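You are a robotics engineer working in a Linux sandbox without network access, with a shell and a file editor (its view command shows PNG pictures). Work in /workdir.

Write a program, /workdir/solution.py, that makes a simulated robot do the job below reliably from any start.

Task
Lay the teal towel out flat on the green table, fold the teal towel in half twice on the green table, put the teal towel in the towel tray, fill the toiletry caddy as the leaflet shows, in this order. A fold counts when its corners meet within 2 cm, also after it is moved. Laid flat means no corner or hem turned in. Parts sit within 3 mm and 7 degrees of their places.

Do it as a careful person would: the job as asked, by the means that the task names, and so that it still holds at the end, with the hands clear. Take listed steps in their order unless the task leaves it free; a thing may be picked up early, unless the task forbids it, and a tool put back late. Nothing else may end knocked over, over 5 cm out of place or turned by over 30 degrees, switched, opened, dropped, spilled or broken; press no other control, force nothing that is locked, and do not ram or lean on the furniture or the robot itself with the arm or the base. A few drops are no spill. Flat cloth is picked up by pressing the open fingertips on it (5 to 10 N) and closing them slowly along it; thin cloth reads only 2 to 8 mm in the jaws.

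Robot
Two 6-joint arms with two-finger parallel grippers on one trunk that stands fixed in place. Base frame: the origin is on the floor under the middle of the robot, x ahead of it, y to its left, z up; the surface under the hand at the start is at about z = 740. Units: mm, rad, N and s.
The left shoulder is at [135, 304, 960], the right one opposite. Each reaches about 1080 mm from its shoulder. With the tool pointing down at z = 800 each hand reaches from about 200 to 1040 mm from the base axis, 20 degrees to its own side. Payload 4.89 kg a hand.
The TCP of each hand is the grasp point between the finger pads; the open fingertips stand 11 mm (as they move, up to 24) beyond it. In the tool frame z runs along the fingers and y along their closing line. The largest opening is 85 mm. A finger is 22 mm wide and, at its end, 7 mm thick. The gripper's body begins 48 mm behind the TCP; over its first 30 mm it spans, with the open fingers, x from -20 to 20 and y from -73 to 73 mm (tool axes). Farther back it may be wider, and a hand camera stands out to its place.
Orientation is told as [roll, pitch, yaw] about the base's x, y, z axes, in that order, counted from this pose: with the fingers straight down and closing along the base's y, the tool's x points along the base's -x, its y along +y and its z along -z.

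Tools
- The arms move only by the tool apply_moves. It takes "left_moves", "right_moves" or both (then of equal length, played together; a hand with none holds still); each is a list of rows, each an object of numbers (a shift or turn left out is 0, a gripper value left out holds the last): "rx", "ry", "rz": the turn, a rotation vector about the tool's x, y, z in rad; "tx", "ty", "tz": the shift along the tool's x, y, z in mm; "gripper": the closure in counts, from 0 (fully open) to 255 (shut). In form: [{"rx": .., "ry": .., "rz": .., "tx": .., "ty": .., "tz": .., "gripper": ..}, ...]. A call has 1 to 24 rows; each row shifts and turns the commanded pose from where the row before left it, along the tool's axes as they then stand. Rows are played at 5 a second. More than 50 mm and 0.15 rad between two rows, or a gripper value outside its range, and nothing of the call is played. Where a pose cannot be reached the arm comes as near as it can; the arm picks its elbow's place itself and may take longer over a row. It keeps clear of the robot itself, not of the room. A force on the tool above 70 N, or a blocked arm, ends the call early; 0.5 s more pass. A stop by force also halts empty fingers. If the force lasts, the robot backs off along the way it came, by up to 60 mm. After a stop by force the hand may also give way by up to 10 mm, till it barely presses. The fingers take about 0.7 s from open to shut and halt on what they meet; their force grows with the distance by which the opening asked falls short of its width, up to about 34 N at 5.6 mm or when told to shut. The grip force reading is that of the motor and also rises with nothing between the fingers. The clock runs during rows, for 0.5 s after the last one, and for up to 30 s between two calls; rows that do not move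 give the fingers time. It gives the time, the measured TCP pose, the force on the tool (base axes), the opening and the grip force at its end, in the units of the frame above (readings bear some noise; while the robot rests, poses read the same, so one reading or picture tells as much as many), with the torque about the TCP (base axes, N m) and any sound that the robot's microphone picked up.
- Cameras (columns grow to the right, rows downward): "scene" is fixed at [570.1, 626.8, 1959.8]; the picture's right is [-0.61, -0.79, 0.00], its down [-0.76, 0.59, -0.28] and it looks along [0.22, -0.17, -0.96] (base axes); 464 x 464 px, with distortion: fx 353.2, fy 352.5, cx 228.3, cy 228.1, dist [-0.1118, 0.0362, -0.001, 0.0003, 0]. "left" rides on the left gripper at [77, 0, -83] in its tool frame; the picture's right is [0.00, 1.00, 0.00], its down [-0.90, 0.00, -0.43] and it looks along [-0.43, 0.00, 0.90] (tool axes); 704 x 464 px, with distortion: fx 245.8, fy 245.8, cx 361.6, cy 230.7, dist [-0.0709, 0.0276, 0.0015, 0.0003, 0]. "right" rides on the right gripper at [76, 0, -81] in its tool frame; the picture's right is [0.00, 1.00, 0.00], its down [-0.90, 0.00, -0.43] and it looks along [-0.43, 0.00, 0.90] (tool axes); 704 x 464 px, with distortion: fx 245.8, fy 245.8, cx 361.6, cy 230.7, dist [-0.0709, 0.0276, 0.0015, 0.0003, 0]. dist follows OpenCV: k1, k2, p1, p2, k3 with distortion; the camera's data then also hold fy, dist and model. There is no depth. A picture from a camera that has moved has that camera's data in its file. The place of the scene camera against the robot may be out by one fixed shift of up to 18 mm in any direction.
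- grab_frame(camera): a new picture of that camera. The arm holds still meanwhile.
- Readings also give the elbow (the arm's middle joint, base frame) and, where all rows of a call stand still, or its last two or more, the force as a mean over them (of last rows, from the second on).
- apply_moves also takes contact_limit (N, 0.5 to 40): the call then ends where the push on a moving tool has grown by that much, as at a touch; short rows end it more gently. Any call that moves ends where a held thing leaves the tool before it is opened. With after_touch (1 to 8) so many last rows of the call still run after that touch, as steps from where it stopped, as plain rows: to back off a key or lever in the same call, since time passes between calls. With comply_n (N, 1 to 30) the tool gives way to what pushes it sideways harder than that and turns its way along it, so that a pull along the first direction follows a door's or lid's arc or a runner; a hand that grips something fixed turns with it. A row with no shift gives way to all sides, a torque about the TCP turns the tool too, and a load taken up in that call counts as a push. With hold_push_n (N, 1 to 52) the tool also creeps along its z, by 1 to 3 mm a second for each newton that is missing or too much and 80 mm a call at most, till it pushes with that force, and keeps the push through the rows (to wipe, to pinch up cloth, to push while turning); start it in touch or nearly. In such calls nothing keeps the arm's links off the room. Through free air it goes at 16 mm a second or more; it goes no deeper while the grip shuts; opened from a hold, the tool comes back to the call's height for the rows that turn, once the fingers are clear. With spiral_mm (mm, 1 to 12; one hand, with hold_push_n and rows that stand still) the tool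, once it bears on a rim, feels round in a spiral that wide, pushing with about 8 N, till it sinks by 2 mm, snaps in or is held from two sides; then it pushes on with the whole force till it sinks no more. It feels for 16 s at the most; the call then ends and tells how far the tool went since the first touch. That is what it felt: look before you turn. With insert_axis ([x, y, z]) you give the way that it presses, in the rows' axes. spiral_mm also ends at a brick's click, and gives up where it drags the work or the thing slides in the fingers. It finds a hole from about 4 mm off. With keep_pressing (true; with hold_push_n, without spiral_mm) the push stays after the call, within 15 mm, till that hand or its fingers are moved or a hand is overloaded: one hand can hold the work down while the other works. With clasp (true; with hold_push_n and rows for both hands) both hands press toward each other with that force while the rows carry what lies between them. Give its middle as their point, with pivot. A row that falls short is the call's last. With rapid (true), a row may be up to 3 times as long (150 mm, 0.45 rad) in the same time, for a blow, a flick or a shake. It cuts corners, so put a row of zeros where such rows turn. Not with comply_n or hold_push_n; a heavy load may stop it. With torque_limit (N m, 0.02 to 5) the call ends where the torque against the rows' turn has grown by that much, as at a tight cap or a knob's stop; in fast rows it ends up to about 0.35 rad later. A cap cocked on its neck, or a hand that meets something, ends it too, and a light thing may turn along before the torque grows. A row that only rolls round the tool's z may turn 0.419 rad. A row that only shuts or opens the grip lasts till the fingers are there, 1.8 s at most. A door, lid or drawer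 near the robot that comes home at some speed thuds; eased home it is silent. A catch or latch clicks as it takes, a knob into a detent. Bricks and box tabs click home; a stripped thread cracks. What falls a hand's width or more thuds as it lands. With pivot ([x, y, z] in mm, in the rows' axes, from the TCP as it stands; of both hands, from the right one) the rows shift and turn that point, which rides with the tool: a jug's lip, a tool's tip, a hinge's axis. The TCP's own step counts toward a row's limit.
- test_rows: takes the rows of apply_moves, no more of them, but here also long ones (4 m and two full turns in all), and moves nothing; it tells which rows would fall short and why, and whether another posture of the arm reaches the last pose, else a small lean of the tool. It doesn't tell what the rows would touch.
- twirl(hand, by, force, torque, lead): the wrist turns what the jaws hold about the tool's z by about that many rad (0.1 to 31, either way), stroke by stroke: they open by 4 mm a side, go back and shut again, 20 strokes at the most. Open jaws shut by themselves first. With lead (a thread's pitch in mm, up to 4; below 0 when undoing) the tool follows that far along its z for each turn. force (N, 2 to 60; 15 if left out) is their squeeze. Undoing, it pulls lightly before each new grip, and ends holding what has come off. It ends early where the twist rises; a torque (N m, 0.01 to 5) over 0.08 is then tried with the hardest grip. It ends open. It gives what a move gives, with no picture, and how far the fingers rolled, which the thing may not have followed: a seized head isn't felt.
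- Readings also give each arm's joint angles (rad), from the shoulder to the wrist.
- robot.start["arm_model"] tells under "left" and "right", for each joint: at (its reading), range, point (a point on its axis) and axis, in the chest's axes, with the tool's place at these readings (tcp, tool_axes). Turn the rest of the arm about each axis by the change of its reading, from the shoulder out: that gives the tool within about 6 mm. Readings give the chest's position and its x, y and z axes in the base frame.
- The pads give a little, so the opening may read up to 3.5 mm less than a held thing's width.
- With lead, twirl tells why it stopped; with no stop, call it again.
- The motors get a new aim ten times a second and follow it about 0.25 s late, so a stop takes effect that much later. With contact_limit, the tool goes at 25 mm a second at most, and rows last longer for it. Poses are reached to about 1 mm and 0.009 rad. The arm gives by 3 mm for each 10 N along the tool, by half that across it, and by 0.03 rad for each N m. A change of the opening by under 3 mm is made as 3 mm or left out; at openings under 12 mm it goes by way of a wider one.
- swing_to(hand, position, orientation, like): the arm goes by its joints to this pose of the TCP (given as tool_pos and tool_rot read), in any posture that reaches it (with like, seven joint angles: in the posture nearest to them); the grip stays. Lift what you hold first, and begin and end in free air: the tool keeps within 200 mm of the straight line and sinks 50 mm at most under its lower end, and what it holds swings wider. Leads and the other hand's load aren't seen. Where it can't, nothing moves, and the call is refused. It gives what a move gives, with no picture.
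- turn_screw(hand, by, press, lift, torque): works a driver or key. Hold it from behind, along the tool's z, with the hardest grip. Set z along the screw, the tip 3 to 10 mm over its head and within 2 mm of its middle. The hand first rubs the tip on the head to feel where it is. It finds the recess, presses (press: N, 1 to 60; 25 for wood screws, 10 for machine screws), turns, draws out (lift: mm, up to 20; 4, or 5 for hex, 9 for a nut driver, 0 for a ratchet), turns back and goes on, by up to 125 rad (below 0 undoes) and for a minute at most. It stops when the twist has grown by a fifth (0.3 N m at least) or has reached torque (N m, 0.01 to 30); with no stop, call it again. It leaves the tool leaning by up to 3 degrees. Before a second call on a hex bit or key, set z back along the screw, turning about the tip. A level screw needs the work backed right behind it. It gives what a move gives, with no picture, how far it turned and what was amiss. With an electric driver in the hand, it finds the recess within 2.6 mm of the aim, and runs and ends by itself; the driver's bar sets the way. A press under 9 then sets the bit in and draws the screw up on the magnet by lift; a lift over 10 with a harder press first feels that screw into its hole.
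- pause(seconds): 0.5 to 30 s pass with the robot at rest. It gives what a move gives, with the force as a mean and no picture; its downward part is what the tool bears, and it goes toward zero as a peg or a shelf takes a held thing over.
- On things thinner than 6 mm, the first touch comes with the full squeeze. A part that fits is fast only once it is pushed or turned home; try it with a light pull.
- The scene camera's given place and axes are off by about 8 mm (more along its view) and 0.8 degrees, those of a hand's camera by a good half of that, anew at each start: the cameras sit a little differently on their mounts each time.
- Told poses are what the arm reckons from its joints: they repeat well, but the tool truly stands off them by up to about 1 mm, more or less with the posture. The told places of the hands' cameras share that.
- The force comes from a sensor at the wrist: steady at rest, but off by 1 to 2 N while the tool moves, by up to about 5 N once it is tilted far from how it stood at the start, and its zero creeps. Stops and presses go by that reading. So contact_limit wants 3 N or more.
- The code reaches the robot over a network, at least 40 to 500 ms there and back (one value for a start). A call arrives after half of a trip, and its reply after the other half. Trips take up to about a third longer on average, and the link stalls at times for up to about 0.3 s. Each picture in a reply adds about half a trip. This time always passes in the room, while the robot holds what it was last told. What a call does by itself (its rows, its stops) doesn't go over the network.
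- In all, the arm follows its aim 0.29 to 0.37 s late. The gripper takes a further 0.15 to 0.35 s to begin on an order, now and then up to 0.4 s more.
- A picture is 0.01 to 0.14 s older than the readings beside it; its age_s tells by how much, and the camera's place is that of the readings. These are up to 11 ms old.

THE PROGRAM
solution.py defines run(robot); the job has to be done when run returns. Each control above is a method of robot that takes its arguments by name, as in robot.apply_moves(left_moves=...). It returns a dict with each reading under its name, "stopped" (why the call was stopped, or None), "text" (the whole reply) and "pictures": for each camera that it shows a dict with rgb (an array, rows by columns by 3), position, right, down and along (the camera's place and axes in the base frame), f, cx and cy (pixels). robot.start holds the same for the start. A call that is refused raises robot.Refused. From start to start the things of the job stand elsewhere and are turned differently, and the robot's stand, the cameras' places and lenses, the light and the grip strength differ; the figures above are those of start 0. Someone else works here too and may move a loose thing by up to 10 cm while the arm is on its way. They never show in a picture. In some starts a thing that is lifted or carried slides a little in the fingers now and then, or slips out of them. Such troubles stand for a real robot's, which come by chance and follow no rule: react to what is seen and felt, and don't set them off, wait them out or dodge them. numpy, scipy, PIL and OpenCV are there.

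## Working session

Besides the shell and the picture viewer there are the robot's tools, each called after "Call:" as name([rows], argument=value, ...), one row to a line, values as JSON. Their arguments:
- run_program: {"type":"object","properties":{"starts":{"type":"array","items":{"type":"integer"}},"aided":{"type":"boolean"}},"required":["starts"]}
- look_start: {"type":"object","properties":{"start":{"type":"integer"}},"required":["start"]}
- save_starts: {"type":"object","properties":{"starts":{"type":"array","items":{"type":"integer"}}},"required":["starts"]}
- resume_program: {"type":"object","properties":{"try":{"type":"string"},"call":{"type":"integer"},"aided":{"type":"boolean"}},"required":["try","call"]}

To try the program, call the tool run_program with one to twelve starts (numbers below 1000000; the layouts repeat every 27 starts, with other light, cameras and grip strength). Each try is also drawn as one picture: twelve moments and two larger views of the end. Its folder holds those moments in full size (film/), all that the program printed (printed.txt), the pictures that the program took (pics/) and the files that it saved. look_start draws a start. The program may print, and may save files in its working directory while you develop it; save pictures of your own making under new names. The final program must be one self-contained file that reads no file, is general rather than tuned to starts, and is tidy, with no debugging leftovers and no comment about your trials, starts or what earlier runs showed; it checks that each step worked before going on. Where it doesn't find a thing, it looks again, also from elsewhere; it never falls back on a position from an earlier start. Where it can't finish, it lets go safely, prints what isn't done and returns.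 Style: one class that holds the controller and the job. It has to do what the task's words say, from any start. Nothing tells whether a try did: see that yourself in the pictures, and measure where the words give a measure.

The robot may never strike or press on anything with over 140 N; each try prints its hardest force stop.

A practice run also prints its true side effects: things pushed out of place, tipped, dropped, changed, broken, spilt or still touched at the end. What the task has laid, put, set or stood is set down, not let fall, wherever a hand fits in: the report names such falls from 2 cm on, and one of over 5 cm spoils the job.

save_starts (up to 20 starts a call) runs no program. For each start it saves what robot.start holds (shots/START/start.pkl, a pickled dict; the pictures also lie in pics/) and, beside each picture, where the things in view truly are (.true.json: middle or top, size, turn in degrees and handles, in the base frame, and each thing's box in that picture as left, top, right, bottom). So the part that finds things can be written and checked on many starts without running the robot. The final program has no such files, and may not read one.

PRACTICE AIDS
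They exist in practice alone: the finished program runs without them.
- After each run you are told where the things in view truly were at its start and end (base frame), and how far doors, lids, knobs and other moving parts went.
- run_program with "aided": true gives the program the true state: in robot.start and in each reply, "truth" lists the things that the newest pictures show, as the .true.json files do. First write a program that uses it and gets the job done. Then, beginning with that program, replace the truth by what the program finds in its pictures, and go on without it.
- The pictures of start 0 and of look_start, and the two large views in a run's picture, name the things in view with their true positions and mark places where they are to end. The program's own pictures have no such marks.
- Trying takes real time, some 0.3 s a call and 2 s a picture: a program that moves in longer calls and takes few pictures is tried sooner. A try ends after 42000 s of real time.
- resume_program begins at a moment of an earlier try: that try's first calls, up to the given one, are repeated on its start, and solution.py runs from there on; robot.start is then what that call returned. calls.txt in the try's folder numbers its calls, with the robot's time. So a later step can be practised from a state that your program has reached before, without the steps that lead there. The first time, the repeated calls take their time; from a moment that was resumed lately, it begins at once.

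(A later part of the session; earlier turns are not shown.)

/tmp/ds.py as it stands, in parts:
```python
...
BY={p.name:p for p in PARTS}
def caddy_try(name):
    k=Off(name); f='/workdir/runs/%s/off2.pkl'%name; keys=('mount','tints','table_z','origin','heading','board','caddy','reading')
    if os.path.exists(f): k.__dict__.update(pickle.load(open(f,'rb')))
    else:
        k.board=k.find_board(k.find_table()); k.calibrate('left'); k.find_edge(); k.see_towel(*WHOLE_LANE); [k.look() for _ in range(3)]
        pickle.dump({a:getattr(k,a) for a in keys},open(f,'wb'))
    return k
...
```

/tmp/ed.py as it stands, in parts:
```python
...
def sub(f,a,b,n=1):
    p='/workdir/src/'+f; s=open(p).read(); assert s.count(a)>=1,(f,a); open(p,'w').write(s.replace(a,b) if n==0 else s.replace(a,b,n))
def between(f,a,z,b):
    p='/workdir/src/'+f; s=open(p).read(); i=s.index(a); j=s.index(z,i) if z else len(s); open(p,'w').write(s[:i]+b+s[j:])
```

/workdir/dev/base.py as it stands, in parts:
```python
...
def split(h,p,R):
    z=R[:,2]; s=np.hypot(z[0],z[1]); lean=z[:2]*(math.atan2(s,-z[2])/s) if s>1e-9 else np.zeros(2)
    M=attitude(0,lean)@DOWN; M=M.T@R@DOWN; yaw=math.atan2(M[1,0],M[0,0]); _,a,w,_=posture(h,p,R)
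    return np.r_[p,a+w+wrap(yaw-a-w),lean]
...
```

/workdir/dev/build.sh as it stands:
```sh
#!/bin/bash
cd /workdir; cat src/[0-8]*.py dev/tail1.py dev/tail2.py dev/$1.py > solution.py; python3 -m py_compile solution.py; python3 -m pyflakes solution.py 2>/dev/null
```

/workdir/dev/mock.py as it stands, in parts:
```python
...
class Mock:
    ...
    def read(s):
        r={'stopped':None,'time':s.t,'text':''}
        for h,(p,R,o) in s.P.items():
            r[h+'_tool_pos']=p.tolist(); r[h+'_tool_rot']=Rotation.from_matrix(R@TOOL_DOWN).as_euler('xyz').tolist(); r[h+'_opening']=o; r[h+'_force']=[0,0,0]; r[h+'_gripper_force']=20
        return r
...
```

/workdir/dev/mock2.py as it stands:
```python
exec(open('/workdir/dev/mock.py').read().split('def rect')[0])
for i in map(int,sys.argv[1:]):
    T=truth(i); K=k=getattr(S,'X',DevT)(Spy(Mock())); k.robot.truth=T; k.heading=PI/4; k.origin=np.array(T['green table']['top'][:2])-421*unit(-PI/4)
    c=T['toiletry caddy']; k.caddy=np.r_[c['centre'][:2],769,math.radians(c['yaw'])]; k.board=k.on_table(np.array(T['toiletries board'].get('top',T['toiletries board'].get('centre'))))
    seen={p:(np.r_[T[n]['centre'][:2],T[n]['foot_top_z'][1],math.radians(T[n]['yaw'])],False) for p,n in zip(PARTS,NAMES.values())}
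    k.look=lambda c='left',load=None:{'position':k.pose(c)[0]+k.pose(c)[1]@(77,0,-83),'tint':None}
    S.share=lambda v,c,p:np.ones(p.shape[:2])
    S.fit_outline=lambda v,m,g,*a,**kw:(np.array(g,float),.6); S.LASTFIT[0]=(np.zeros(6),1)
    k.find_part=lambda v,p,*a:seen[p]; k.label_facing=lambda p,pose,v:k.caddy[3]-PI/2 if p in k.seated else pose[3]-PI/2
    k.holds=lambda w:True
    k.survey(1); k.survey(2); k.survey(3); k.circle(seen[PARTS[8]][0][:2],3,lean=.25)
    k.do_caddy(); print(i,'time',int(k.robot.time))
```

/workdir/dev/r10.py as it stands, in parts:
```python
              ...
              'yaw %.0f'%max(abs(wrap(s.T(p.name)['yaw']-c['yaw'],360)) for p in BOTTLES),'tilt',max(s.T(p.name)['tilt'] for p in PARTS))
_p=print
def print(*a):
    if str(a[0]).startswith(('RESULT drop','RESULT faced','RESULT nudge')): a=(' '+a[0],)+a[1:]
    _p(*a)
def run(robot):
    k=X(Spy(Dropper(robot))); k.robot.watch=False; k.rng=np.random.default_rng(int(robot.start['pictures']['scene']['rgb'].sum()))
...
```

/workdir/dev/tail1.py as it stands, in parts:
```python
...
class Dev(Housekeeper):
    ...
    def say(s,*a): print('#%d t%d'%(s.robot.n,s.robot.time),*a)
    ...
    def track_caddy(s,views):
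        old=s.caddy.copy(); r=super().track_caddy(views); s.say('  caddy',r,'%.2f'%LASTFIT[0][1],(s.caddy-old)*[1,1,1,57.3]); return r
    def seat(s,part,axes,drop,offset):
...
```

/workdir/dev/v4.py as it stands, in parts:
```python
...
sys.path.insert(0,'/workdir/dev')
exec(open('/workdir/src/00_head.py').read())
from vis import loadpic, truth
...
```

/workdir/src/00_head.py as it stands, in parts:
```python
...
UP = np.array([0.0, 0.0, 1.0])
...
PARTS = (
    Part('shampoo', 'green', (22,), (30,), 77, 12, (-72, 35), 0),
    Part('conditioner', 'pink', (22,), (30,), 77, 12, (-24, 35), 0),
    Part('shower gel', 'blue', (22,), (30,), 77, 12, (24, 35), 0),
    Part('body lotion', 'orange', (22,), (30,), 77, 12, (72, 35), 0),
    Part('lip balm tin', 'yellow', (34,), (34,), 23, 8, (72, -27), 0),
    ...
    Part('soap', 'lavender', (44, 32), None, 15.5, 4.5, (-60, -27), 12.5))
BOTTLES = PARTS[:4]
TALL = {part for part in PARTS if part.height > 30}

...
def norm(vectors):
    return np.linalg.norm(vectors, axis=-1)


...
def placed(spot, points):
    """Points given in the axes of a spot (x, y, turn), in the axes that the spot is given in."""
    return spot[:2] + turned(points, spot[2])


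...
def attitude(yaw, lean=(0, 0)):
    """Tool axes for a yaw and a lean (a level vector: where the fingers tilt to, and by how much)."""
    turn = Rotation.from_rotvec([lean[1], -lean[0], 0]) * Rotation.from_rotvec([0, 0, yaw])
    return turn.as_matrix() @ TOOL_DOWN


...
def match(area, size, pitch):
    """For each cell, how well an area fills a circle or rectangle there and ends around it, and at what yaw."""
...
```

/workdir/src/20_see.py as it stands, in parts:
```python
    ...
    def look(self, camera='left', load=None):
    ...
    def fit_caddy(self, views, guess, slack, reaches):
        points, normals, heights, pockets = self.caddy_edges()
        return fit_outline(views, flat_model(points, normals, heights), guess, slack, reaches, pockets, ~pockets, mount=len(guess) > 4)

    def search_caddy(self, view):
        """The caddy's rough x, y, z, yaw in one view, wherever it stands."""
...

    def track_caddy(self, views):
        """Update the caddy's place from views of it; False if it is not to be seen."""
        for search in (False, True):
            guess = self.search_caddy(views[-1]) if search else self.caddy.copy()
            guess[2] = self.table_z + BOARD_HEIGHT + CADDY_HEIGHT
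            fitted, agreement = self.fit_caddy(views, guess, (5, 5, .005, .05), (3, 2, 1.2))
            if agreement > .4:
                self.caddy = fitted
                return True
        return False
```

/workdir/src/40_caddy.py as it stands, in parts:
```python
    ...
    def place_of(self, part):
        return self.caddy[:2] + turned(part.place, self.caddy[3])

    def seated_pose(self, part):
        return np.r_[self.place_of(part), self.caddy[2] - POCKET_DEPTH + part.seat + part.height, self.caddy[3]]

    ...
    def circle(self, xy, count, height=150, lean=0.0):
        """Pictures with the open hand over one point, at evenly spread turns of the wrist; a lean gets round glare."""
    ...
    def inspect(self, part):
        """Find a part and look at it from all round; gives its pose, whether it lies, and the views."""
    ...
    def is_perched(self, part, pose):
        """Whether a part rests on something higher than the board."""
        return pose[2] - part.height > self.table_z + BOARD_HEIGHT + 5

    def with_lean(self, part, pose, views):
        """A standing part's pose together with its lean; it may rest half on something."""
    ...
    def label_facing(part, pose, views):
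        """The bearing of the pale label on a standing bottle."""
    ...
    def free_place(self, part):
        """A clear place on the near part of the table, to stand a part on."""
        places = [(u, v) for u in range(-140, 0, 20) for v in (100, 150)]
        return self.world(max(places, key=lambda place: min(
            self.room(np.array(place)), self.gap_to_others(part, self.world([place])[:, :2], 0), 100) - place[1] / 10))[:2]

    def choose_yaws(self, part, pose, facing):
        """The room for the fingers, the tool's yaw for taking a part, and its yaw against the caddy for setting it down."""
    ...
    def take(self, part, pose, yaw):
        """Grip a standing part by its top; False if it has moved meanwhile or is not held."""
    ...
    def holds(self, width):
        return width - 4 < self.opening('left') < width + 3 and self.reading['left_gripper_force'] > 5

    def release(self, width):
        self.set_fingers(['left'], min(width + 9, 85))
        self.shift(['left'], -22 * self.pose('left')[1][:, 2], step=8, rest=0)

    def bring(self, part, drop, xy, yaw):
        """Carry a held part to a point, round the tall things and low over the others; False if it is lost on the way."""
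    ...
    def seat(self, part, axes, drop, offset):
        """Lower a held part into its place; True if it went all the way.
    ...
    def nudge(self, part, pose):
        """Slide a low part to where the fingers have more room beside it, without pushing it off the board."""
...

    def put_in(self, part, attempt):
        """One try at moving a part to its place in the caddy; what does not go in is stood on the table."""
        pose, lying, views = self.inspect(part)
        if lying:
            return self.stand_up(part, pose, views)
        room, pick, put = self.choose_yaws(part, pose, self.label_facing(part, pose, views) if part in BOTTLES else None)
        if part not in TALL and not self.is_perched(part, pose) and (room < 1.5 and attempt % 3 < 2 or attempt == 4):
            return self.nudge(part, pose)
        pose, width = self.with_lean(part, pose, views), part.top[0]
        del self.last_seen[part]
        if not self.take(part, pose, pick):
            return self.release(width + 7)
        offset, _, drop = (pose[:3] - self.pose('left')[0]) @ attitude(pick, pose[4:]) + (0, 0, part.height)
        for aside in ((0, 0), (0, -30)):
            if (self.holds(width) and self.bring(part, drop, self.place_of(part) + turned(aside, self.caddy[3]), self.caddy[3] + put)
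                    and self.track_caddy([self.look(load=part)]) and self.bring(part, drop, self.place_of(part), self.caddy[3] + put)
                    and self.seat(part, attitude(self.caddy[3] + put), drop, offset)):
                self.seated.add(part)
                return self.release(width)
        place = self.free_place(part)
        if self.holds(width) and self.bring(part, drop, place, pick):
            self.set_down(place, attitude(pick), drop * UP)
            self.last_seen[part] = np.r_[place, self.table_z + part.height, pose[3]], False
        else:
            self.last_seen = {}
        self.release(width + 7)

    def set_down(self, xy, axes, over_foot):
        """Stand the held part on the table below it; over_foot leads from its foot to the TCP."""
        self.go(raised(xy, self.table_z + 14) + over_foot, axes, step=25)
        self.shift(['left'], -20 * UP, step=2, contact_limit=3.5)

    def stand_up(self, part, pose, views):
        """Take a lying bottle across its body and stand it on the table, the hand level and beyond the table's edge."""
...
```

```bash
cd /workdir; python3 - <<'E'
exec(open('/tmp/ed.py').read())
f='20_see.py'
between(f,"    def track_caddy(",None,'''    def track_caddy(self, views):
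        """Update the caddy's place from views of it, seeking farther afield till it agrees well."""
        known, best = self.caddy, .4
        for view, reach in [(None, 3), (None, 12)] + [(view, 5) for view in views]:
            guess = self.search_caddy(view) if view else known
            fitted, agreement = self.fit_caddy(views, guess, (5, 5, .005, .05), np.geomspace(reach, 1.2, 4))
            if agreement > best:
                self.caddy, best = fitted, agreement
            if best > .6:
                break
''')
f='40_caddy.py'
between(f,"    def put_in(","    def set_down(",'''    def put_in(self, part, attempt):
        """One try at moving a part to its place in the caddy; what does not go in is stood on the table."""
        self.track_caddy(self.circle(self.place_of(part), 2))
        pose, lying, views = self.inspect(part)
        if lying:
            return self.stand_up(part, pose, views)
        if part is SOAP and (np.abs(pose - self.seated_pose(part))[:3] < (2.5, 2.5, 8)).all():
            return self.seated.add(part)
        room, pick, put = self.choose_yaws(part, pose, self.label_facing(part, pose, views) if part in BOTTLES else None)
        if part not in TALL and not self.is_perched(part, pose) and (room < 1.5 and attempt % 3 < 2 or attempt == 4):
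            return self.nudge(part, pose)
        pose, width, put = self.with_lean(part, pose, views), part.top[0], self.caddy[3] + put
        del self.last_seen[part]
        if not self.take(part, pose, pick):
            return self.release(width + 7)
        offset, _, drop = (pose[:3] - self.pose('left')[0]) @ attitude(pick, pose[4:]) + (0, 0, part.height)
        if (self.bring(part, drop, self.place_of(part), put) and (attempt > 2 or self.caddy_is_below(part))
                and self.seat(part, attitude(put), drop, offset)):
            self.seated.add(part)
            return self.release(width)
        place = self.free_place(part)
        if self.holds(width) and self.bring(part, drop, place, pick):
            self.set_down(place, attitude(pick), drop * UP)
            self.last_seen[part] = np.r_[place, self.table_z + part.height, pose[3]], False
        else:
            self.last_seen = {}
        self.release(width + 7)

    def caddy_is_below(self, load):
        return self.fit_caddy([self.look(load=load)], self.caddy, (1, 1, 1, .01), (2, 1.2))[1] > .33

''')
sub('00_head.py',"BOTTLES = PARTS[:4]\n","BOTTLES, SOAP = PARTS[:4], PARTS[-1]\n")
E
cat > /tmp/d14.py <<'E'
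exec(open('/tmp/ds.py').read())
R=[os.path.basename(d) for d in sorted(glob.glob('/workdir/runs/054_*')) if d[-3:] not in ('201',)]
for name in R[int(sys.argv[1])::2]:
    L=open('/workdir/runs/%s/log.txt'%name).read().split('\n'); k=caddy_try(name); cur=None; prev=''; drops=0; o=name
    for l in L:
        drops+="RESULT drop" in l
        if 'seat True' in l: k.seated.add(cur)
        m=re.match(r'#(\d+) t\d+ inspect (.*?) \[',l)
        if m: cur=BY[m.group(2)]
        m=re.match(r'#(\d+) .*  caddy (\w+) (\S+) \[(.*?)\]',l)
        if m:
            c=int(m.group(1))+drops; S=((5,5,.005,.05),(3,2,1.2))
            if 'left the tool' in prev:
                V=[k.view(c) for c in [p[0] for p in k.P if p[0]<=c][-3:]]
                f,a=k.fit_caddy(V,k.caddy,*S); o+=' %.2f/%.1f'%(a,norm(placed(f[[0,1,3]],cur.place)-k.place_of(cur)))
            elif ' face ' in prev:
                V=[k.view(c) for c in [p[0] for p in k.P if p[0]<=c][-4:]]; k.track_caddy(V)
        prev=l
    print(o)
E
(python3 /tmp/d14.py 0 > /tmp/o0.txt 2>&1 &  python3 /tmp/d14.py 1 > /tmp/o1.txt 2>&1; wait); cat /tmp/o0.txt /tmp/o1.txt; (python3 /tmp/c5.py 0 $(cd runs; ls -d 051_* 053_start162) > /tmp/o0.txt 2>&1 & python3 /tmp/c5.py 0 $(cd runs; ls -d 054_*) > /tmp/o1.txt; wait); cat /tmp/o0.txt /tmp/o1.txt; head -qn1 runs/054_*/log.txt
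```

```text
054_start185 1.00/0.4 0.99/0.3 0.92/0.5 0.95/0.6 0.86/0.6 0.78/0.5 0.76/0.5 0.82/0.7 0.79/0.7 0.84/0.7
054_start189 0.90/0.2 0.99/0.2 0.96/0.6 0.93/0.8 0.95/0.8 0.83/1.1 0.83/0.9 0.88/1.1 0.86/1.0 0.81/1.7 0.90/1.4
054_start193 0.90/0.6 0.97/0.6 0.81/0.9 0.91/1.0 0.78/1.1 0.77/0.9 0.77/0.9 0.80/3.4 0.81/4.9
054_start198 0.91/0.9 0.91/0.9 0.86/1.0 0.91/0.8 0.88/0.8 0.70/0.9 0.77/3.8 0.80/5.5 0.78/4.9
054_start204 0.99/0.2 0.94/0.1 0.97/0.3 0.98/0.2 0.97/0.3 0.91/0.4 0.91/0.4 0.87/0.1 0.94/0.2
054_start211 0.98/0.2 0.95/0.1 0.94/0.4 0.91/0.7 0.80/0.7 0.91/0.7 0.93/0.3 0.95/0.5 0.94/0.4
054_start187 1.00/0.3 0.92/0.3 0.92/0.3 0.85/0.2 0.91/0.2 0.91/0.1 0.82/0.2 0.87/0.5 0.85/0.5
054_start191 0.88/0.3 0.95/0.3 0.92/0.4 0.95/0.5 0.87/0.5 0.85/0.6 0.89/0.9 0.91/0.7 0.84/0.9 0.87/1.0 0.90/0.9
054_start196 0.99/0.0 0.96/0.4 0.96/0.4 0.80/0.4 0.91/0.4 0.77/0.1 0.89/2.3 0.87/1.6 0.91/1.8
054_start203 1.00/0.3 0.99/0.2 0.95/0.3 0.95/0.3 0.93/0.3 0.77/0.6 0.89/0.5 0.78/0.5 0.83/0.6 0.84/0.8
054_start207 0.98/0.6 0.96/0.5 0.91/0.6 0.86/0.9 0.93/0.6 0.92/0.7 0.86/0.8 0.75/1.1 0.79/0.9
051_start108 [ 656.3  150.2  768.8 -134.9] [ 0.7  2.9 -3.9  0.5 -0.3  0.1] 0.94 0.90 0.93 0.93 0.93 0.92 5.3
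051_start109 [ 656.4  -50.8  768.5 -134.5] [-3.7 -1.1 -0.3 -0.1  0.3  0.4] 1.00 1.00 1.00 0.99 0.99 0.99 3.5
051_start110 [ 668.  -135.1  768.1   63. ] [ 0.5  0.9 -3.2 -0.1 -0.1 -0. ] 1.00 0.99 0.99 0.99 0.99 0.99 4.0
051_start111 [ 708.4  -74.4  768.6 -137.4] [-3.2 -0.7 -5.5 -0.1  0.2 -0.1] 1.00 0.97 0.97 0.97 0.98 0.97 3.7
051_start112 [ 656.   149.6  768.6 -135. ] [-0.6 -4.3 -4.3 -0.1 -0.9  0.1] 0.98 0.99 0.99 0.99 0.99 0.97 3.6
051_start113 [ 727.   -62.1  768.5 -134.9] [-1.1  3.4  1.3  0.4 -0.7  0.2] 0.96 0.93 0.95 0.96 0.95 0.95 3.6
051_start114 [ 727.6  -62.5  769.2 -134.7] [-2.2 -0.2 -1.3 -0.5  0.1  0.3] 0.94 0.93 0.96 0.97 0.96 0.95 4.0
051_start115 [ 651.   149.8  768.9 -133.4] [-0.6 -0.8 -5.8  0.2 -0.1 -0.3] 0.98 0.96 0.97 0.98 0.97 0.96 3.8
051_start116 [ 655.7  150.   768.6 -134.8] [ 3.3 -1.8 -1.4 -0.3  0.  -0.1] 0.99 0.97 0.97 0.97 0.97 0.95 4.0
051_start117 [669.7  -3.6 768.4 135. ] [ 2.1  1.5 -5.9 -0.6 -0.2 -0.3] 0.99 0.99 1.00 1.00 1.00 0.99 3.6
051_start118 [ 729.5  -60.5  767.8 -134.5] [-1.7 -0.5 -3.9  0.2 -0.7 -0.4] 0.95 0.93 0.95 0.96 0.95 0.94 3.5
051_start119 [ 639.   137.8  768.8 -140.6] [-4.2  2.  -0.6 -0.3  0.   0. ] 0.94 0.95 0.97 0.96 0.96 0.97 4.1
053_start162 [ 655.9  149.7  768.7 -135. ] [ -2.8   1.2 -19.4  -0.3  -0.3   0.3] 0.99 0.97 0.96 0.97 0.97 0.97 3.5
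054_start185 [ 656.4  149.7  768.7 -135.2] [-1.3  0.8  1.7 -0.1 -0.1  0.4] 1.00 0.98 0.99 0.99 0.99 0.99 5.2
054_start187 [ 691.4  -26.7  768.5 -134.9] [ 1.9  1.  -5.   0.5 -0.2 -0.2] 1.00 0.95 0.97 0.97 0.97 0.97 3.8
054_start189 [ 655.7  149.7  768.9 -135.2] [-0.4  1.2  1.4  0.2 -0.1  0.1] 0.99 0.97 0.97 0.97 0.98 0.98 4.3
054_start191 [ 668.2 -134.9  768.7   63.4] [-1.3  0.2 -2.7 -0.2 -0.2  0. ] 0.94 0.96 0.95 0.96 0.96 0.97 3.6
054_start193 [ 656.1  149.9  768.7 -134.7] [ 3.4 -1.6 -0.7  0.1 -0.  -0. ] 0.98 0.97 0.97 0.95 0.96 0.96 4.2
054_start196 [ 651.2  150.1  768.5 -133.1] [  1.6  -6.6 -14.3   0.5  -0.2  -0.3] 1.00 0.99 0.97 0.97 0.96 0.96 4.1
054_start198 [669.6  -3.8 768.2 134.8] [-1.9 -1.2 10.2 -0.1  0.5 -0.1] 0.93 0.92 0.92 0.93 0.94 0.93 4.3
054_start201 [726.7   9.4 769.7  47.4] [ 3.6  1.2  3.6 -0.  -0.4  0.4] 0.99 0.98 0.99 0.99 0.99 0.99 3.8
054_start203 [ 656.   149.8  768.9 -134.9] [ 4.9 -0.4 -5.3  0.2 -0.2 -0.2] 1.00 0.99 0.99 0.99 0.99 0.99 4.7
054_start204 [ 763.5  -47.7  768.7 -145.1] [-1.9 -1.3 -1.2 -0.3  0.1  0.1] 0.99 1.00 1.00 1.00 1.00 0.99 3.7
054_start207 [ 656.1  150.1  769.3 -135.1] [ 0.2 -0.1  1.   0.1  0.  -0.2] 1.00 0.99 0.99 0.99 0.99 0.99 3.9
054_start211 [713.8 178.4 768.7  64.2] [ 1.5  0.2 -7.   0.  -0.3 -0.3] 0.99 0.99 0.98 0.98 0.98 0.98 3.6
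#15 t29 cal left [ 656.4  149.7  768.7 -135.3] [-1.3  0.8  1.6 -0.1 -0.1  0.4] 0.99
#15 t29 cal left [ 691.4  -26.7  768.5 -134.9] [ 2.   1.  -5.1  0.5 -0.2 -0.2] 0.96
#15 t27 cal left [ 655.7  149.7  769.  -135.2] [-0.5  1.2  1.3  0.3 -0.1  0. ] 0.95
#15 t28 cal left [ 668.2 -134.9  768.7   63.3] [-1.3  0.2 -2.7 -0.2 -0.2 -0. ] 0.96
#15 t30 cal left [ 656.2  149.9  768.7 -134.7] [ 3.2 -1.5 -0.7  0.1 -0.1 -0. ] 0.93
#15 t31 cal left [ 651.2  150.1  768.5 -133.1] [  1.5  -6.6 -14.3   0.5  -0.2  -0.3] 0.95
#15 t29 cal left [669.6  -3.8 768.2 134.8] [-1.8 -1.2 10.3 -0.1  0.6 -0.1] 0.92
#15 t28 cal left [726.8   9.4 769.7  47.4] [ 3.6  1.2  3.6 -0.  -0.4  0.4] 0.98
#15 t28 cal left [ 656.   149.7  769.  -134.9] [ 4.8 -0.4 -5.4  0.2 -0.2 -0.3] 0.98
#15 t28 cal left [ 763.6  -47.7  768.7 -145.1] [-1.9 -1.2 -1.2 -0.3  0.1  0.1] 0.97
#15 t28 cal left [ 656.1  150.1  769.3 -135.1] [ 0.2 -0.2  0.9  0.1  0.  -0.2] 0.98
#15 t30 cal left [713.8 178.4 768.6  64.2] [ 1.5  0.2 -7.   0.  -0.3 -0.3] 0.97
```

```bash
cd /workdir; sed -i "s/r=super().track_caddy(views); s.say('  caddy',r,/r=super().track_caddy(views); s.say('  caddy',True,/" dev/tail1.py; bash dev/build.sh r9; cat dev/r9.py; python3 dev/mock2.py 0 2 12 22 5 23 9 15 13 20 2>&1 | grep -v RESULT | tail -20; python3 -c "
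print([(s,s%27) for s in (218,221,225,228,231,238,239,229)])"
```

```text
class X(DevT):
    def put_in(s,part,attempt):
        if attempt: print('RESULT retry',part.name,attempt,'#%d'%s.robot.n)
        return super().put_in(part,attempt)
    def bring(s,part,*a):
        r=super().bring(part,*a); s.say(' bring',r)
        if not r: print('RESULT bring failed',part.name,'#%d'%s.robot.n,str(s.reading['stopped'])[:40],s.opening('left'))
        return r
    def track_caddy(s,views):
        r=super().track_caddy(views)
        if not r: print('RESULT track failed #%d'%s.robot.n)
        return r
    def report(s):
        super().report(); c=s.T('toiletry caddy'); a=math.radians(c['yaw'])
        print('RESULT off %.1f'%max(norm(turned(np.subtract(s.T(p.name)['centre'][:2],c['centre'][:2]),-a)-p.place) for p in PARTS),
              'yaw %.0f'%max(abs(wrap(s.T(p.name)['yaw']-c['yaw'],360)) for p in BOTTLES),'tilt',max(s.T(p.name)['tilt'] for p in PARTS))
def run(robot):
    k=X(Spy(robot)); k.robot.watch=False
    k.board = k.find_board(k.find_table()); k.calibrate('left'); k.find_edge(); k.see_towel(*WHOLE_LANE)
    try: k.do_caddy()
    except RuntimeError as e: print('FAILED',e)
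    k.clear_away()
Traceback (most recent call last):
  File "/workdir/dev/mock2.py", line 11, in <module>
    k.survey(1); k.survey(2); k.survey(3); k.circle(seen[PARTS[8]][0][:2],3,lean=.25)
    ~~~~~~~~^^^
  File "/workdir/solution.py", line 1324, in survey
    self.track_caddy(views)
    ~~~~~~~~~~~~~~~~^^^^^^^
  File "/workdir/solution.py", line 1836, in track_caddy
    r=super().track_caddy(views)
  File "/workdir/solution.py", line 1705, in track_caddy
    old=s.caddy.copy(); r=super().track_caddy(views); s.say('  caddy',True,'%.2f'%LASTFIT[0][1],(s.caddy-old)*[1,1,1,57.3]); return r
                          ~~~~~~~~~~~~~~~~~~~^^^^^^^
  File "/workdir/solution.py", line 607, in track_caddy
    guess = self.search_caddy(view) if view else known
            ~~~~~~~~~~~~~~~~~^^^^^^
  File "/workdir/solution.py", line 570, in search_caddy
    slopes = np.gradient(sample(view, view['contrast'], raised(cells, top))[..., 0])[::-1]
                                      ~~~~^^^^^^^^^^^^
KeyError: 'contrast'
[(218, 2), (221, 5), (225, 9), (228, 12), (231, 15), (238, 22), (239, 23), (229, 13)]
```

```bash
cd /workdir; sed -i 's/float),.6)/float),.65)/' dev/mock2.py; python3 - <<'E'
p='/workdir/dev/r9.py'; s=open(p).read()
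a=s.index("    def track_caddy"); b=s.index("    def report")
s=s[:a]+'''    def caddy_is_below(s,load):
        r=super().caddy_is_below(load); s.say('  below %.2f'%LASTFIT[0][1])
        if not r: print('RESULT not below #%d'%s.robot.n)
        return r
    def play(s,rows,**o):
        if 'spiral_mm' in o: print('RESULT spiral #%d'%s.robot.n,len(s.seated))
        return super().play(rows,**o)
'''+s[b:]
s=s.replace("def run(robot):","""_p=print
def print(*a):
    if str(a[0]).startswith(('RESULT faced','RESULT nudge')): a=(' '+a[0],)+a[1:]
    _p(*a)
def run(robot):""")
open(p,'w').write(s)
E
bash dev/build.sh r9; python3 dev/mock2.py 0 2 12 22 5 23 9 15 13 20 2>&1 | grep -v RESULT | tail -20
```

```text
0 time 513
2 time 548
12 time 540
22 time 558
5 time 521
23 time 510
9 time 516
15 time 519
13 time 516
20 time 619
```

Call:
run_program(starts=[218,221,225,228,231,238,239], aided=true)

```text
start 218: the program ran to its end; ended at 955 s after 434 calls; force stops 0; side effects: none; picture: runs/055_start218/film.png
truly, at the start (base frame, mm): teal towel middle [887.0, 243.0, 764.0], its own corners [[1000.0, 244.0, 743.0], [863.0, 190.0, 742.0], [845.0, 120.0, 749.0], [907.0, 394.0, 746.0]], 26% lying open; green table top [1029.0, 103.0, 740.0], turned -135.0 degrees; towel tray inside top [1074.0, 487.0, 746.0], turned -141.0 degrees; toiletry caddy middle [668.0, -135.0, 759.0], turned 63.0 degrees; shampoo bottle middle [705.0, 72.0, 787.0], turned -135.0 degrees; conditioner bottle middle [749.0, 25.0, 787.0], turned -22.0 degrees; shower gel bottle middle [649.0, 16.0, 787.0], turned -135.0 degrees; body lotion bottle middle [561.0, 10.0, 787.0], turned 180.0 degrees; soap dish middle [655.0, 121.0, 759.0], turned -135.0 degrees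; lavender soap middle [606.0, 171.0, 758.0], turned -135.0 degrees; cotton bud pot middle [600.0, 65.0, 774.0], turned -135.0 degrees; pot lid middle [537.0, 123.0, 757.0], turned -161.0 degrees; lip balm tin middle [470.0, 59.0, 760.0], turned 90.0 degrees; toiletries board middle [651.0, 14.0, 744.0], turned -135.0 degrees
truly, at the end (base frame, mm): teal towel middle [887.0, 243.0, 764.0], its own corners [[1000.0, 244.0, 743.0], [863.0, 190.0, 742.0], [845.0, 120.0, 749.0], [907.0, 394.0, 746.0]], 26% lying open; green table top [1029.0, 103.0, 740.0], turned -135.0 degrees; towel tray inside top [1074.0, 487.0, 746.0], turned -141.0 degrees; toiletry caddy middle [667.0, -135.0, 759.0], turned 63.0 degrees; shampoo bottle middle [603.0, -182.0, 797.0], turned 65.0 degrees; conditioner bottle middle [625.0, -141.0, 797.0], turned 63.0 degrees; shower gel bottle middle [647.0, -97.0, 797.0], turned 61.0 degrees; body lotion bottle middle [668.0, -55.0, 797.0], turned 62.0 degrees; soap dish middle [781.0, -110.0, 765.0], turned 179.0 degrees; lavender soap middle [606.0, 171.0, 758.0], turned -135.0 degrees; cotton bud pot middle [699.0, -132.0, 790.0], turned -121.0 degrees; pot lid middle [537.0, 123.0, 757.0], turned -161.0 degrees; lip balm tin middle [723.0, -82.0, 770.0], turned 92.0 degrees
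RESULT bring failed soap dish #258 stopped in row 13 (left hand): the held  53.2
RESULT retry soap dish 1 #260
RESULT bring failed soap dish #284 stopped in row 14 (left hand): the held  53.2
RESULT retry soap dish 2 #286
RESULT retry soap dish 3 #308
RESULT retry soap dish 4 #334
RESULT retry soap dish 5 #358
RESULT retry soap dish 6 #384
RESULT retry soap dish 7 #408
FAILED the soap dish did not go into its place

start 221: the program ran to its end; ended at 720 s after 370 calls; force stops 0; side effects: none; picture: runs/055_start221/film.png
truly, at the start (base frame, mm): teal towel middle [887.0, 243.0, 764.0], its own corners [[1000.0, 244.0, 743.0], [863.0, 190.0, 742.0], [845.0, 120.0, 749.0], [907.0, 394.0, 746.0]], 26% lying open; green table top [1029.0, 103.0, 740.0], turned -135.0 degrees; towel tray inside top [1095.0, 444.0, 746.0], turned -165.0 degrees; toiletry caddy middle [727.0, -62.0, 759.0], turned -135.0 degrees; shampoo bottle middle [658.0, 7.0, 787.0], turned -121.0 degrees; conditioner bottle middle [612.0, -31.0, 787.0], turned -45.0 degrees; shower gel bottle middle [531.0, -77.0, 755.0], turned 135.0 degrees; body lotion bottle middle [544.0, 9.0, 787.0], turned -135.0 degrees; soap dish middle [655.0, 121.0, 759.0], turned -135.0 degrees; lavender soap middle [591.0, 157.0, 758.0], turned -45.0 degrees; cotton bud pot middle [594.0, 41.0, 774.0], turned -23.0 degrees; pot lid middle [533.0, 129.0, 757.0], turned -48.0 degrees; lip balm tin middle [484.0, 61.0, 760.0], turned -81.0 degrees; toiletries board middle [651.0, 14.0, 744.0], turned -135.0 degrees
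truly, at the end (base frame, mm): teal towel middle [887.0, 243.0, 764.0], its own corners [[1000.0, 244.0, 743.0], [863.0, 190.0, 742.0], [845.0, 120.0, 749.0], [907.0, 394.0, 746.0]], 26% lying open; green table top [1029.0, 103.0, 740.0], turned -135.0 degrees; towel tray inside top [1095.0, 444.0, 746.0], turned -165.0 degrees; toiletry caddy middle [727.0, -62.0, 759.0], turned -135.0 degrees; shampoo bottle middle [802.0, -36.0, 797.0], turned -136.0 degrees; conditioner bottle middle [768.0, -70.0, 797.0], turned -136.0 degrees; shower gel bottle middle [734.0, -105.0, 797.0], turned -136.0 degrees; body lotion bottle middle [700.0, -138.0, 797.0], turned -138.0 degrees; soap dish middle [750.0, -1.0, 769.0], turned -135.0 degrees; lavender soap middle [750.0, -1.0, 781.0], turned -136.0 degrees; cotton bud pot middle [698.0, -53.0, 784.0], turned -24.0 degrees; pot lid middle [698.0, -54.0, 810.0], turned -4.0 degrees; lip balm tin middle [657.0, -94.0, 770.0], turned -81.0 degrees
RESULT retry shower gel 1 #129
RESULT retry soap dish 1 #273
RESULT misplaced [] t714
RESULT off 1.5 yaw 3 tilt 0

start 225: the program ran to its end; ended at 758 s after 362 calls; force stops 0; side effects: none; picture: runs/055_start225/film.png
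truly, at the start (base frame, mm): teal towel middle [851.0, 348.0, 764.0], its own corners [[964.0, 350.0, 743.0], [827.0, 295.0, 742.0], [810.0, 226.0, 749.0], [872.0, 500.0, 746.0]], 26% lying open; green table top [993.0, 209.0, 740.0], turned -135.0 degrees; towel tray inside top [1063.0, 575.0, 746.0], turned -137.0 degrees; toiletry caddy middle [670.0, -4.0, 759.0], turned 135.0 degrees; shampoo bottle middle [670.0, 177.0, 787.0], turned -135.0 degrees; conditioner bottle middle [430.0, 167.0, 787.0], turned -70.0 degrees; shower gel bottle middle [614.0, 122.0, 787.0], turned -135.0 degrees; body lotion bottle middle [518.0, 103.0, 787.0], turned -35.0 degrees; soap dish middle [620.0, 227.0, 759.0], turned -135.0 degrees; lavender soap middle [571.0, 276.0, 758.0], turned -135.0 degrees; cotton bud pot middle [564.0, 171.0, 774.0], turned -135.0 degrees; pot lid middle [506.0, 235.0, 757.0], turned 156.0 degrees; lip balm tin middle [465.0, 124.0, 760.0], turned 33.0 degrees; toiletries board middle [615.0, 120.0, 744.0], turned -135.0 degrees
truly, at the end (base frame, mm): teal towel middle [851.0, 348.0, 764.0], its own corners [[964.0, 350.0, 743.0], [827.0, 295.0, 742.0], [810.0, 226.0, 749.0], [872.0, 500.0, 746.0]], 26% lying open; green table top [993.0, 209.0, 740.0], turned -135.0 degrees; towel tray inside top [1063.0, 575.0, 746.0], turned -137.0 degrees; toiletry caddy middle [671.0, -3.0, 759.0], turned 135.0 degrees; shampoo bottle middle [696.0, -79.0, 797.0], turned 133.0 degrees; conditioner bottle middle [663.0, -45.0, 797.0], turned 135.0 degrees; shower gel bottle middle [628.0, -10.0, 797.0], turned 133.0 degrees; body lotion bottle middle [596.0, 24.0, 797.0], turned 133.0 degrees; soap dish middle [733.0, -26.0, 769.0], turned 135.0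 degrees; lavender soap middle [732.0, -27.0, 781.0], turned -46.0 degrees; cotton bud pot middle [680.0, 26.0, 784.0], turned -136.0 degrees; pot lid middle [680.0, 26.0, 810.0], turned 155.0 degrees; lip balm tin middle [640.0, 68.0, 770.0], turned 32.0 degrees
RESULT spiral #316 8
RESULT retry soap 1 #324
RESULT misplaced [] t751
RESULT off 1.5 yaw 2 tilt 0

start 228: the program ran to its end; ended at 697 s after 322 calls; force stops 0; side effects: none; picture: runs/055_start228/film.png
truly, at the start (base frame, mm): teal towel middle [851.0, 278.0, 764.0], its own corners [[964.0, 280.0, 743.0], [827.0, 225.0, 742.0], [810.0, 155.0, 749.0], [872.0, 429.0, 746.0]], 26% lying open; green table top [993.0, 138.0, 740.0], turned -135.0 degrees; towel tray inside top [1104.0, 468.0, 746.0], turned -163.0 degrees; toiletry caddy middle [726.0, 9.0, 759.0], turned 48.0 degrees; shampoo bottle middle [670.0, 107.0, 787.0], turned -135.0 degrees; conditioner bottle middle [578.0, -52.0, 787.0], turned -100.0 degrees; shower gel bottle middle [614.0, 51.0, 787.0], turned -135.0 degrees; body lotion bottle middle [507.0, 21.0, 787.0], turned 30.0 degrees; soap dish middle [620.0, 156.0, 759.0], turned -135.0 degrees; lavender soap middle [571.0, 206.0, 758.0], turned -135.0 degrees; cotton bud pot middle [564.0, 101.0, 774.0], turned -135.0 degrees; pot lid middle [515.0, 150.0, 757.0], turned -135.0 degrees; lip balm tin middle [463.0, 105.0, 760.0], turned 67.0 degrees; toiletries board middle [615.0, 50.0, 744.0], turned -135.0 degrees
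truly, at the end (base frame, mm): teal towel middle [851.0, 278.0, 764.0], its own corners [[964.0, 280.0, 743.0], [827.0, 225.0, 742.0], [810.0, 155.0, 749.0], [872.0, 429.0, 746.0]], 26% lying open; green table top [993.0, 138.0, 740.0], turned -135.0 degrees; towel tray inside top [1104.0, 468.0, 746.0], turned -163.0 degrees; toiletry caddy middle [727.0, 10.0, 759.0], turned 47.0 degrees; shampoo bottle middle [653.0, -19.0, 797.0], turned 48.0 degrees; conditioner bottle middle [686.0, 16.0, 797.0], turned 47.0 degrees; shower gel bottle middle [718.0, 51.0, 797.0], turned 46.0 degrees; body lotion bottle middle [750.0, 86.0, 797.0], turned 47.0 degrees; soap dish middle [707.0, -52.0, 769.0], turned -133.0 degrees; lavender soap middle [707.0, -51.0, 781.0], turned -133.0 degrees; cotton bud pot middle [756.0, 2.0, 784.0], turned -132.0 degrees; pot lid middle [757.0, 3.0, 810.0], turned -133.0 degrees; lip balm tin middle [797.0, 45.0, 770.0], turned 69.0 degrees
RESULT misplaced [] t689
RESULT off 1.7 yaw 1 tilt 0

start 231: the program ran to its end; ended at 921 s after 396 calls; force stops 0; side effects: none; picture: runs/055_start231/film.png
truly, at the start (base frame, mm): teal towel middle [887.0, 243.0, 764.0], its own corners [[1000.0, 244.0, 743.0], [863.0, 190.0, 742.0], [845.0, 120.0, 749.0], [907.0, 394.0, 746.0]], 26% lying open; green table top [1029.0, 103.0, 740.0], turned -135.0 degrees; towel tray inside top [1115.0, 446.0, 746.0], turned -162.0 degrees; toiletry caddy middle [763.0, -48.0, 759.0], turned -145.0 degrees; shampoo bottle middle [685.0, 39.0, 787.0], turned 114.0 degrees; conditioner bottle middle [578.0, -51.0, 787.0], turned -107.0 degrees; shower gel bottle middle [625.0, -13.0, 787.0], turned 1.0 degrees; body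 lotion bottle middle [549.0, 31.0, 787.0], turned -157.0 degrees; soap dish middle [649.0, 116.0, 759.0], turned -137.0 degrees; lavender soap middle [582.0, 155.0, 758.0], turned 118.0 degrees; cotton bud pot middle [591.0, 62.0, 774.0], turned -137.0 degrees; pot lid middle [543.0, 113.0, 757.0], turned -137.0 degrees; lip balm tin middle [485.0, 59.0, 760.0], turned -137.0 degrees; toiletries board middle [640.0, 10.0, 744.0], turned -137.0 degrees
truly, at the end (base frame, mm): teal towel middle [887.0, 243.0, 764.0], its own corners [[1000.0, 244.0, 743.0], [863.0, 190.0, 742.0], [845.0, 120.0, 749.0], [907.0, 394.0, 746.0]], 26% lying open; green table top [1029.0, 103.0, 740.0], turned -135.0 degrees; towel tray inside top [1115.0, 446.0, 746.0], turned -162.0 degrees; toiletry caddy middle [763.0, -47.0, 759.0], turned -145.0 degrees; shampoo bottle middle [843.0, -34.0, 797.0], turned -146.0 degrees; conditioner bottle middle [803.0, -62.0, 797.0], turned -143.0 degrees; shower gel bottle middle [764.0, -89.0, 797.0], turned -145.0 degrees; body lotion bottle middle [724.0, -117.0, 797.0], turned -144.0 degrees; soap dish middle [796.0, 10.0, 769.0], turned -145.0 degrees; lavender soap middle [797.0, 10.0, 781.0], turned 36.0 degrees; cotton bud pot middle [736.0, -33.0, 784.0], turned -132.0 degrees; pot lid middle [737.0, -33.0, 810.0], turned -87.0 degrees; lip balm tin middle [689.0, -66.0, 770.0], turned -132.0 degrees
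RESULT retry soap dish 1 #265
RESULT spiral #352 8
RESULT retry soap 1 #359
RESULT misplaced [] t914
RESULT off 1.0 yaw 2 tilt 0

start 238: the program ran to its end; ended at 720 s after 356 calls; force stops 0; side effects: none; picture: runs/055_start238/film.png
truly, at the start (base frame, mm): teal towel middle [816.0, 455.0, 764.0], its own corners [[929.0, 456.0, 743.0], [792.0, 402.0, 742.0], [774.0, 332.0, 749.0], [836.0, 606.0, 746.0]], 26% lying open; green table top [958.0, 315.0, 740.0], turned -135.0 degrees; towel tray inside top [1060.0, 661.0, 746.0], turned -118.0 degrees; toiletry caddy middle [714.0, 178.0, 759.0], turned 64.0 degrees; shampoo bottle middle [634.0, 284.0, 787.0], turned -135.0 degrees; conditioner bottle middle [543.0, 116.0, 787.0], turned -21.0 degrees; shower gel bottle middle [578.0, 228.0, 787.0], turned -135.0 degrees; body lotion bottle middle [491.0, 226.0, 787.0], turned -167.0 degrees; soap dish middle [585.0, 333.0, 759.0], turned -135.0 degrees; lavender soap middle [525.0, 383.0, 758.0], turned 160.0 degrees; cotton bud pot middle [529.0, 277.0, 774.0], turned -135.0 degrees; pot lid middle [479.0, 327.0, 757.0], turned -135.0 degrees; lip balm tin middle [454.0, 272.0, 760.0], turned -59.0 degrees; toiletries board middle [580.0, 226.0, 744.0], turned -135.0 degrees
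truly, at the end (base frame, mm): teal towel middle [816.0, 455.0, 764.0], its own corners [[929.0, 456.0, 743.0], [792.0, 402.0, 742.0], [774.0, 332.0, 749.0], [836.0, 606.0, 746.0]], 26% lying open; green table top [958.0, 315.0, 740.0], turned -135.0 degrees; towel tray inside top [1060.0, 661.0, 746.0], turned -118.0 degrees; toiletry caddy middle [714.0, 178.0, 759.0], turned 64.0 degrees; shampoo bottle middle [651.0, 128.0, 797.0], turned 64.0 degrees; conditioner bottle middle [672.0, 172.0, 797.0], turned 64.0 degrees; shower gel bottle middle [694.0, 214.0, 797.0], turned 62.0 degrees; body lotion bottle middle [714.0, 257.0, 797.0], turned 62.0 degrees; soap dish middle [712.0, 111.0, 769.0], turned -116.0 degrees; lavender soap middle [712.0, 111.0, 781.0], turned -117.0 degrees; cotton bud pot middle [744.0, 178.0, 784.0], turned -131.0 degrees; pot lid middle [745.0, 177.0, 810.0], turned -132.0 degrees; lip balm tin middle [770.0, 230.0, 770.0], turned -10.0 degrees
RESULT misplaced [] t713
RESULT off 1.8 yaw 2 tilt 0

start 239: the program ran to its end; ended at 748 s after 319 calls; force stops 0; side effects: none; picture: runs/055_start239/film.png
truly, at the start (base frame, mm): teal towel middle [816.0, 455.0, 764.0], its own corners [[929.0, 456.0, 743.0], [792.0, 402.0, 742.0], [774.0, 332.0, 749.0], [836.0, 606.0, 746.0]], 26% lying open; green table top [958.0, 315.0, 740.0], turned -135.0 degrees; towel tray inside top [1072.0, 635.0, 746.0], turned -147.0 degrees; toiletry caddy middle [656.0, 150.0, 759.0], turned -135.0 degrees; shampoo bottle middle [630.0, 274.0, 787.0], turned 149.0 degrees; conditioner bottle middle [593.0, 222.0, 787.0], turned 15.0 degrees; shower gel bottle middle [447.0, 212.0, 787.0], turned -42.0 degrees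; body lotion bottle middle [426.0, 293.0, 787.0], turned -151.0 degrees; soap dish middle [585.0, 333.0, 759.0], turned -135.0 degrees; lavender soap middle [535.0, 383.0, 758.0], turned -135.0 degrees; cotton bud pot middle [510.0, 243.0, 774.0], turned -137.0 degrees; pot lid middle [503.0, 317.0, 757.0], turned -57.0 degrees; lip balm tin middle [392.0, 246.0, 757.0], turned 146.0 degrees; toiletries board middle [580.0, 226.0, 744.0], turned -135.0 degrees
truly, at the end (base frame, mm): teal towel middle [816.0, 455.0, 764.0], its own corners [[929.0, 456.0, 743.0], [792.0, 402.0, 742.0], [774.0, 332.0, 749.0], [836.0, 606.0, 746.0]], 26% lying open; green table top [958.0, 315.0, 740.0], turned -135.0 degrees; towel tray inside top [1072.0, 635.0, 746.0], turned -147.0 degrees; toiletry caddy middle [657.0, 150.0, 759.0], turned -135.0 degrees; shampoo bottle middle [733.0, 176.0, 797.0], turned -135.0 degrees; conditioner bottle middle [699.0, 143.0, 797.0], turned -135.0 degrees; shower gel bottle middle [665.0, 109.0, 797.0], turned -135.0 degrees; body lotion bottle middle [631.0, 74.0, 797.0], turned -135.0 degrees; soap dish middle [681.0, 212.0, 769.0], turned -135.0 degrees; lavender soap middle [681.0, 213.0, 781.0], turned -135.0 degrees; cotton bud pot middle [629.0, 160.0, 784.0], turned -137.0 degrees; pot lid middle [629.0, 160.0, 810.0], turned -57.0 degrees; lip balm tin middle [588.0, 118.0, 770.0], turned 146.0 degrees
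RESULT misplaced [] t740
RESULT off 1.6 yaw 0 tilt 0
```

```bash
cd /workdir; grep -A60 "inspect cotton" runs/055_start218/log.txt | cut -c1-170; for s in 225 231; do echo; grep -B3 -A14 -m1 "inspect soap \[" runs/055_start$s/log.txt | cut -c1-220; done
```

```text
#223 t464 inspect cotton bud pot [600.2  64.8 799.    0. ]  (array([ 0.2, -0.2,  0. ]), -135.0, 0)
#227 t473   settle 3 [ 0.3 -0.7  0.2]
#230 t478  take True check [-0.2  0.2] 0.88 at [-0.3  0.5  4.7] open 39.9 17.8
#232 t485  bring True
#233 t485   below 0.86
#236 t490   settle 3 [-0.8  0.3 -0.1]
#237 t493  seat True foot over caddy top -9.5 xy [ 0.5 -0.2] F [0.2, -0.2, 1.2] open 39.9
#244 t507   caddy True 0.80 [ 0.4  0.   0.  -0.1]
#250 t521 inspect soap dish [655.9 120.8 769.    0.8]  (array([ 0.9, -0.2,  0. ]), -135.0, 0)
#253 t529   settle 2 [-0.3 -0.2  0.2]
#256 t534  take True check [ 0.  -0.1] 1.00 at [ 0.1 -0.  13.8] open 58.1 17.5
    #258 stopped in row 13 (left hand): the held thing left the tool; the comma | stopped in row 13 (left hand): the held thing left the tool; the commanded pose is now t
#258 t539  bring False
RESULT bring failed soap dish #258 stopped in row 13 (left hand): the held  53.2
RESULT retry soap dish 1 #260
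#265 t554   caddy True 0.77 [-0.1 -0.   0.   0.1]
#271 t568   caddy True 0.80 [-0.1 -0.  -0.   0.1]
#277 t584 inspect soap dish [737.4  25.1 769.    0.8]  (array([0.4, 0.1, 0. ]), -132.0, 0)
#279 t592   settle 1 [-0.  -0.3 -0.1]
#282 t597  take True check [ 0.  -0.2] 1.00 at [ 0.4  0.  14.1] open 58.1 18.1
    #284 stopped in row 14 (left hand): the held thing left the tool; the comma | stopped in row 14 (left hand): the held thing left the tool; the commanded pose is now t
#284 t602  bring False
RESULT bring failed soap dish #284 stopped in row 14 (left hand): the held  53.2
RESULT retry soap dish 2 #286
#291 t616   caddy True 0.67 [-0.1 -0.2  0.  -0.1]
#297 t631   caddy True 0.72 [ 0.1  0.3 -0.   0. ]
#303 t647 inspect soap dish [726.8 -90.6 798.7   1.1]  (array([-0.2, -0.6, -3.3]), -115.0, 0)
#305 t655   settle 1 [ 0.1 -0.2  0.1]
#306 t655  take False check [-4.4  2.3] 1.00 at [-0.2  0.3 33.7] open 71.8 0.1
RESULT retry soap dish 3 #308
#313 t670   caddy True 0.67 [ 0.2 -0.2  0.  -0.2]
#320 t683   caddy True 0.73 [-0.2  0.1  0.   0.1]
#326 t699 inspect soap dish [732.5 -95.7 788.7   1.1]  (array([  5.5,  -5.7, -13.3]), -115.0, 0)
#330 t711   settle 3 [ 0.5 -0.7  0.7]
#332 t714  take False check [1.1 0.6] 0.58 at [-5.6  0.3 25.5] open 75.2 0.4
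RESULT retry soap dish 4 #334
#339 t729   caddy True 0.69 [-0.2  0.   0.   0. ]
#345 t741   caddy True 0.74 [-0.1  0.2 -0.   0.1]
#351 t757 inspect soap dish [738.6 -85.9 788.7   1.1]  (array([  7.6,  -1.9, -13.3]), -117.0, 0)
#354 t767   settle 2 [-0.2 -0.2  0.1]
#356 t769  take False check [0.2 1.2] 1.00 at [ 0.5  0.3 30.5] open 72.6 0.2
RESULT retry soap dish 5 #358
#363 t783   caddy True 0.68 [ 0.1 -0.  -0.  -0.1]
#369 t795   caddy True 0.71 [ 0.  -0.3 -0.  -0. ]
#375 t811 inspect soap dish [738.9 -86.1 788.7   1.1]  (array([  7.9,  -2.1, -13.3]), -117.0, 0)
#379 t822   settle 3 [0.2 0.2 1.4]
#382 t832  take False check [-0.3  1.7] 0.79 at [ 2.4 -2.  13. ] open 76.4 14.1
RESULT retry soap dish 6 #384
#389 t848   caddy True 0.70 [-0.8  0.3  0.   0.1]
#396 t861   caddy True 0.80 [-0.2 -0.1 -0.   0. ]
#402 t878 inspect soap dish [ 788.9 -111.5  760.     1.4]  (array([  7.9,  -1.5, -30. ]), 179.0, 28)
#405 t888   settle 2 [-0.3  0.1  0.5]
#406 t888  take False check [-1.4  0.1] 0.25 at [ 0.3 -0.2 33.3] open 72.6 0.1
RESULT retry soap dish 7 #408
#413 t903   caddy True 0.67 [ 0.   0.1  0.  -0.1]
#419 t915   caddy True 0.80 [-0.1 -0.1 -0.   0.1]
#425 t932 inspect soap dish [ 788.8 -111.2  760.     1.4]  (array([  7.8,  -1.2, -30. ]), 179.0, 28)
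#429 t944   settle 3 [-0.8 -0.8 -0.2]
#430 t944  take False check [-1.1  2. ] 0.21 at [ 0.8  0.8 34. ] open 72.6 0.0
FAILED the soap dish did not go into its place

#287 t579   settle 1 [-0.1  0.   0.2]
#288 t581  seat True foot over caddy top 33.4 xy [-0.4 -0. ] F [0.0, 0.3, 1.7] open 42.1
#295 t594   caddy True 0.78 [ 0.2  0.1 -0.   0. ]
#302 t608 inspect soap [570.4 276.6 763.8   0.8]  (array([-0.6,  0.6, -4.2]), -135.0, 0)
#306 t617   settle 3 [ 0.8 -0.2 -0.3]
#309 t622  take True check [ 0.4 -0.6] 1.00 at [-1.   0.2 17.9] open 44.1 21.5
#312 t632  bring True
#313 t632   below 0.70
#314 t634   settle 1 [-0.  -0.3  0. ]
RESULT spiral #316 8
#317 t656  seat False foot over caddy top 5.7 xy [2.2 3. ] F [-6.4, -0.1, 9.1] open 44.1
#320 t666  bring True
RESULT retry soap 1 #324
#329 t683   caddy True 0.72 [ 1.4  0.6 -0.  -0.6]
#335 t697 inspect soap [690.3 360.8 754.8   0.8]  (array([ 0.3, -0.2, -4.2]), -135.0, 0)
#338 t708   settle 1 [-0.   0.3 -0.1]
#341 t712  take True check [-0.9  1.1] 1.00 at [ 0.2  0.4 18.2] open 44.1 20.9
#344 t724  bring True

#322 t732   settle 3 [-0.2  0.2  0.2]
#323 t735  seat True foot over caddy top 33.5 xy [-0.2  0.3] F [-0.1, 0.3, 1.6] open 41.2
#330 t749   caddy True 0.71 [ 0.   0.2 -0.   0.1]
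#337 t765 inspect soap [582.2 154.9 764.6   2.1]  (array([ 0.2, -0.1, -3.4]), 118.0, 0)
#341 t778   settle 3 [-0.2  0.1  0.3]
#344 t783  take True check [0.4 0.5] 1.00 at [ 0.3 -0.2 18. ] open 44.0 19.2
#346 t791  bring True
#347 t791   below 0.72
#350 t797   settle 3 [ 0.2  0.  -0.2]
RESULT spiral #352 8
#353 t819  seat False foot over caddy top 6.0 xy [-3.1  0.4] F [0.1, -3.5, 9.0] open 43.5
#355 t826  bring True
RESULT retry soap 1 #359
#364 t845   caddy True 0.64 [-0.6  1.  -0.   0.3]
#371 t861 inspect soap [715.  244.7 755.6   2.1]  (array([ 0. , -0.3, -3.4]), 118.0, 0)
#375 t872   settle 3 [-0.1 -0.8  0.7]
#378 t877  take True check [1.3 1. ] 1.00 at [ 0.5  0.7 17.2] open 44.0 19.2
#380 t885  bring True
```

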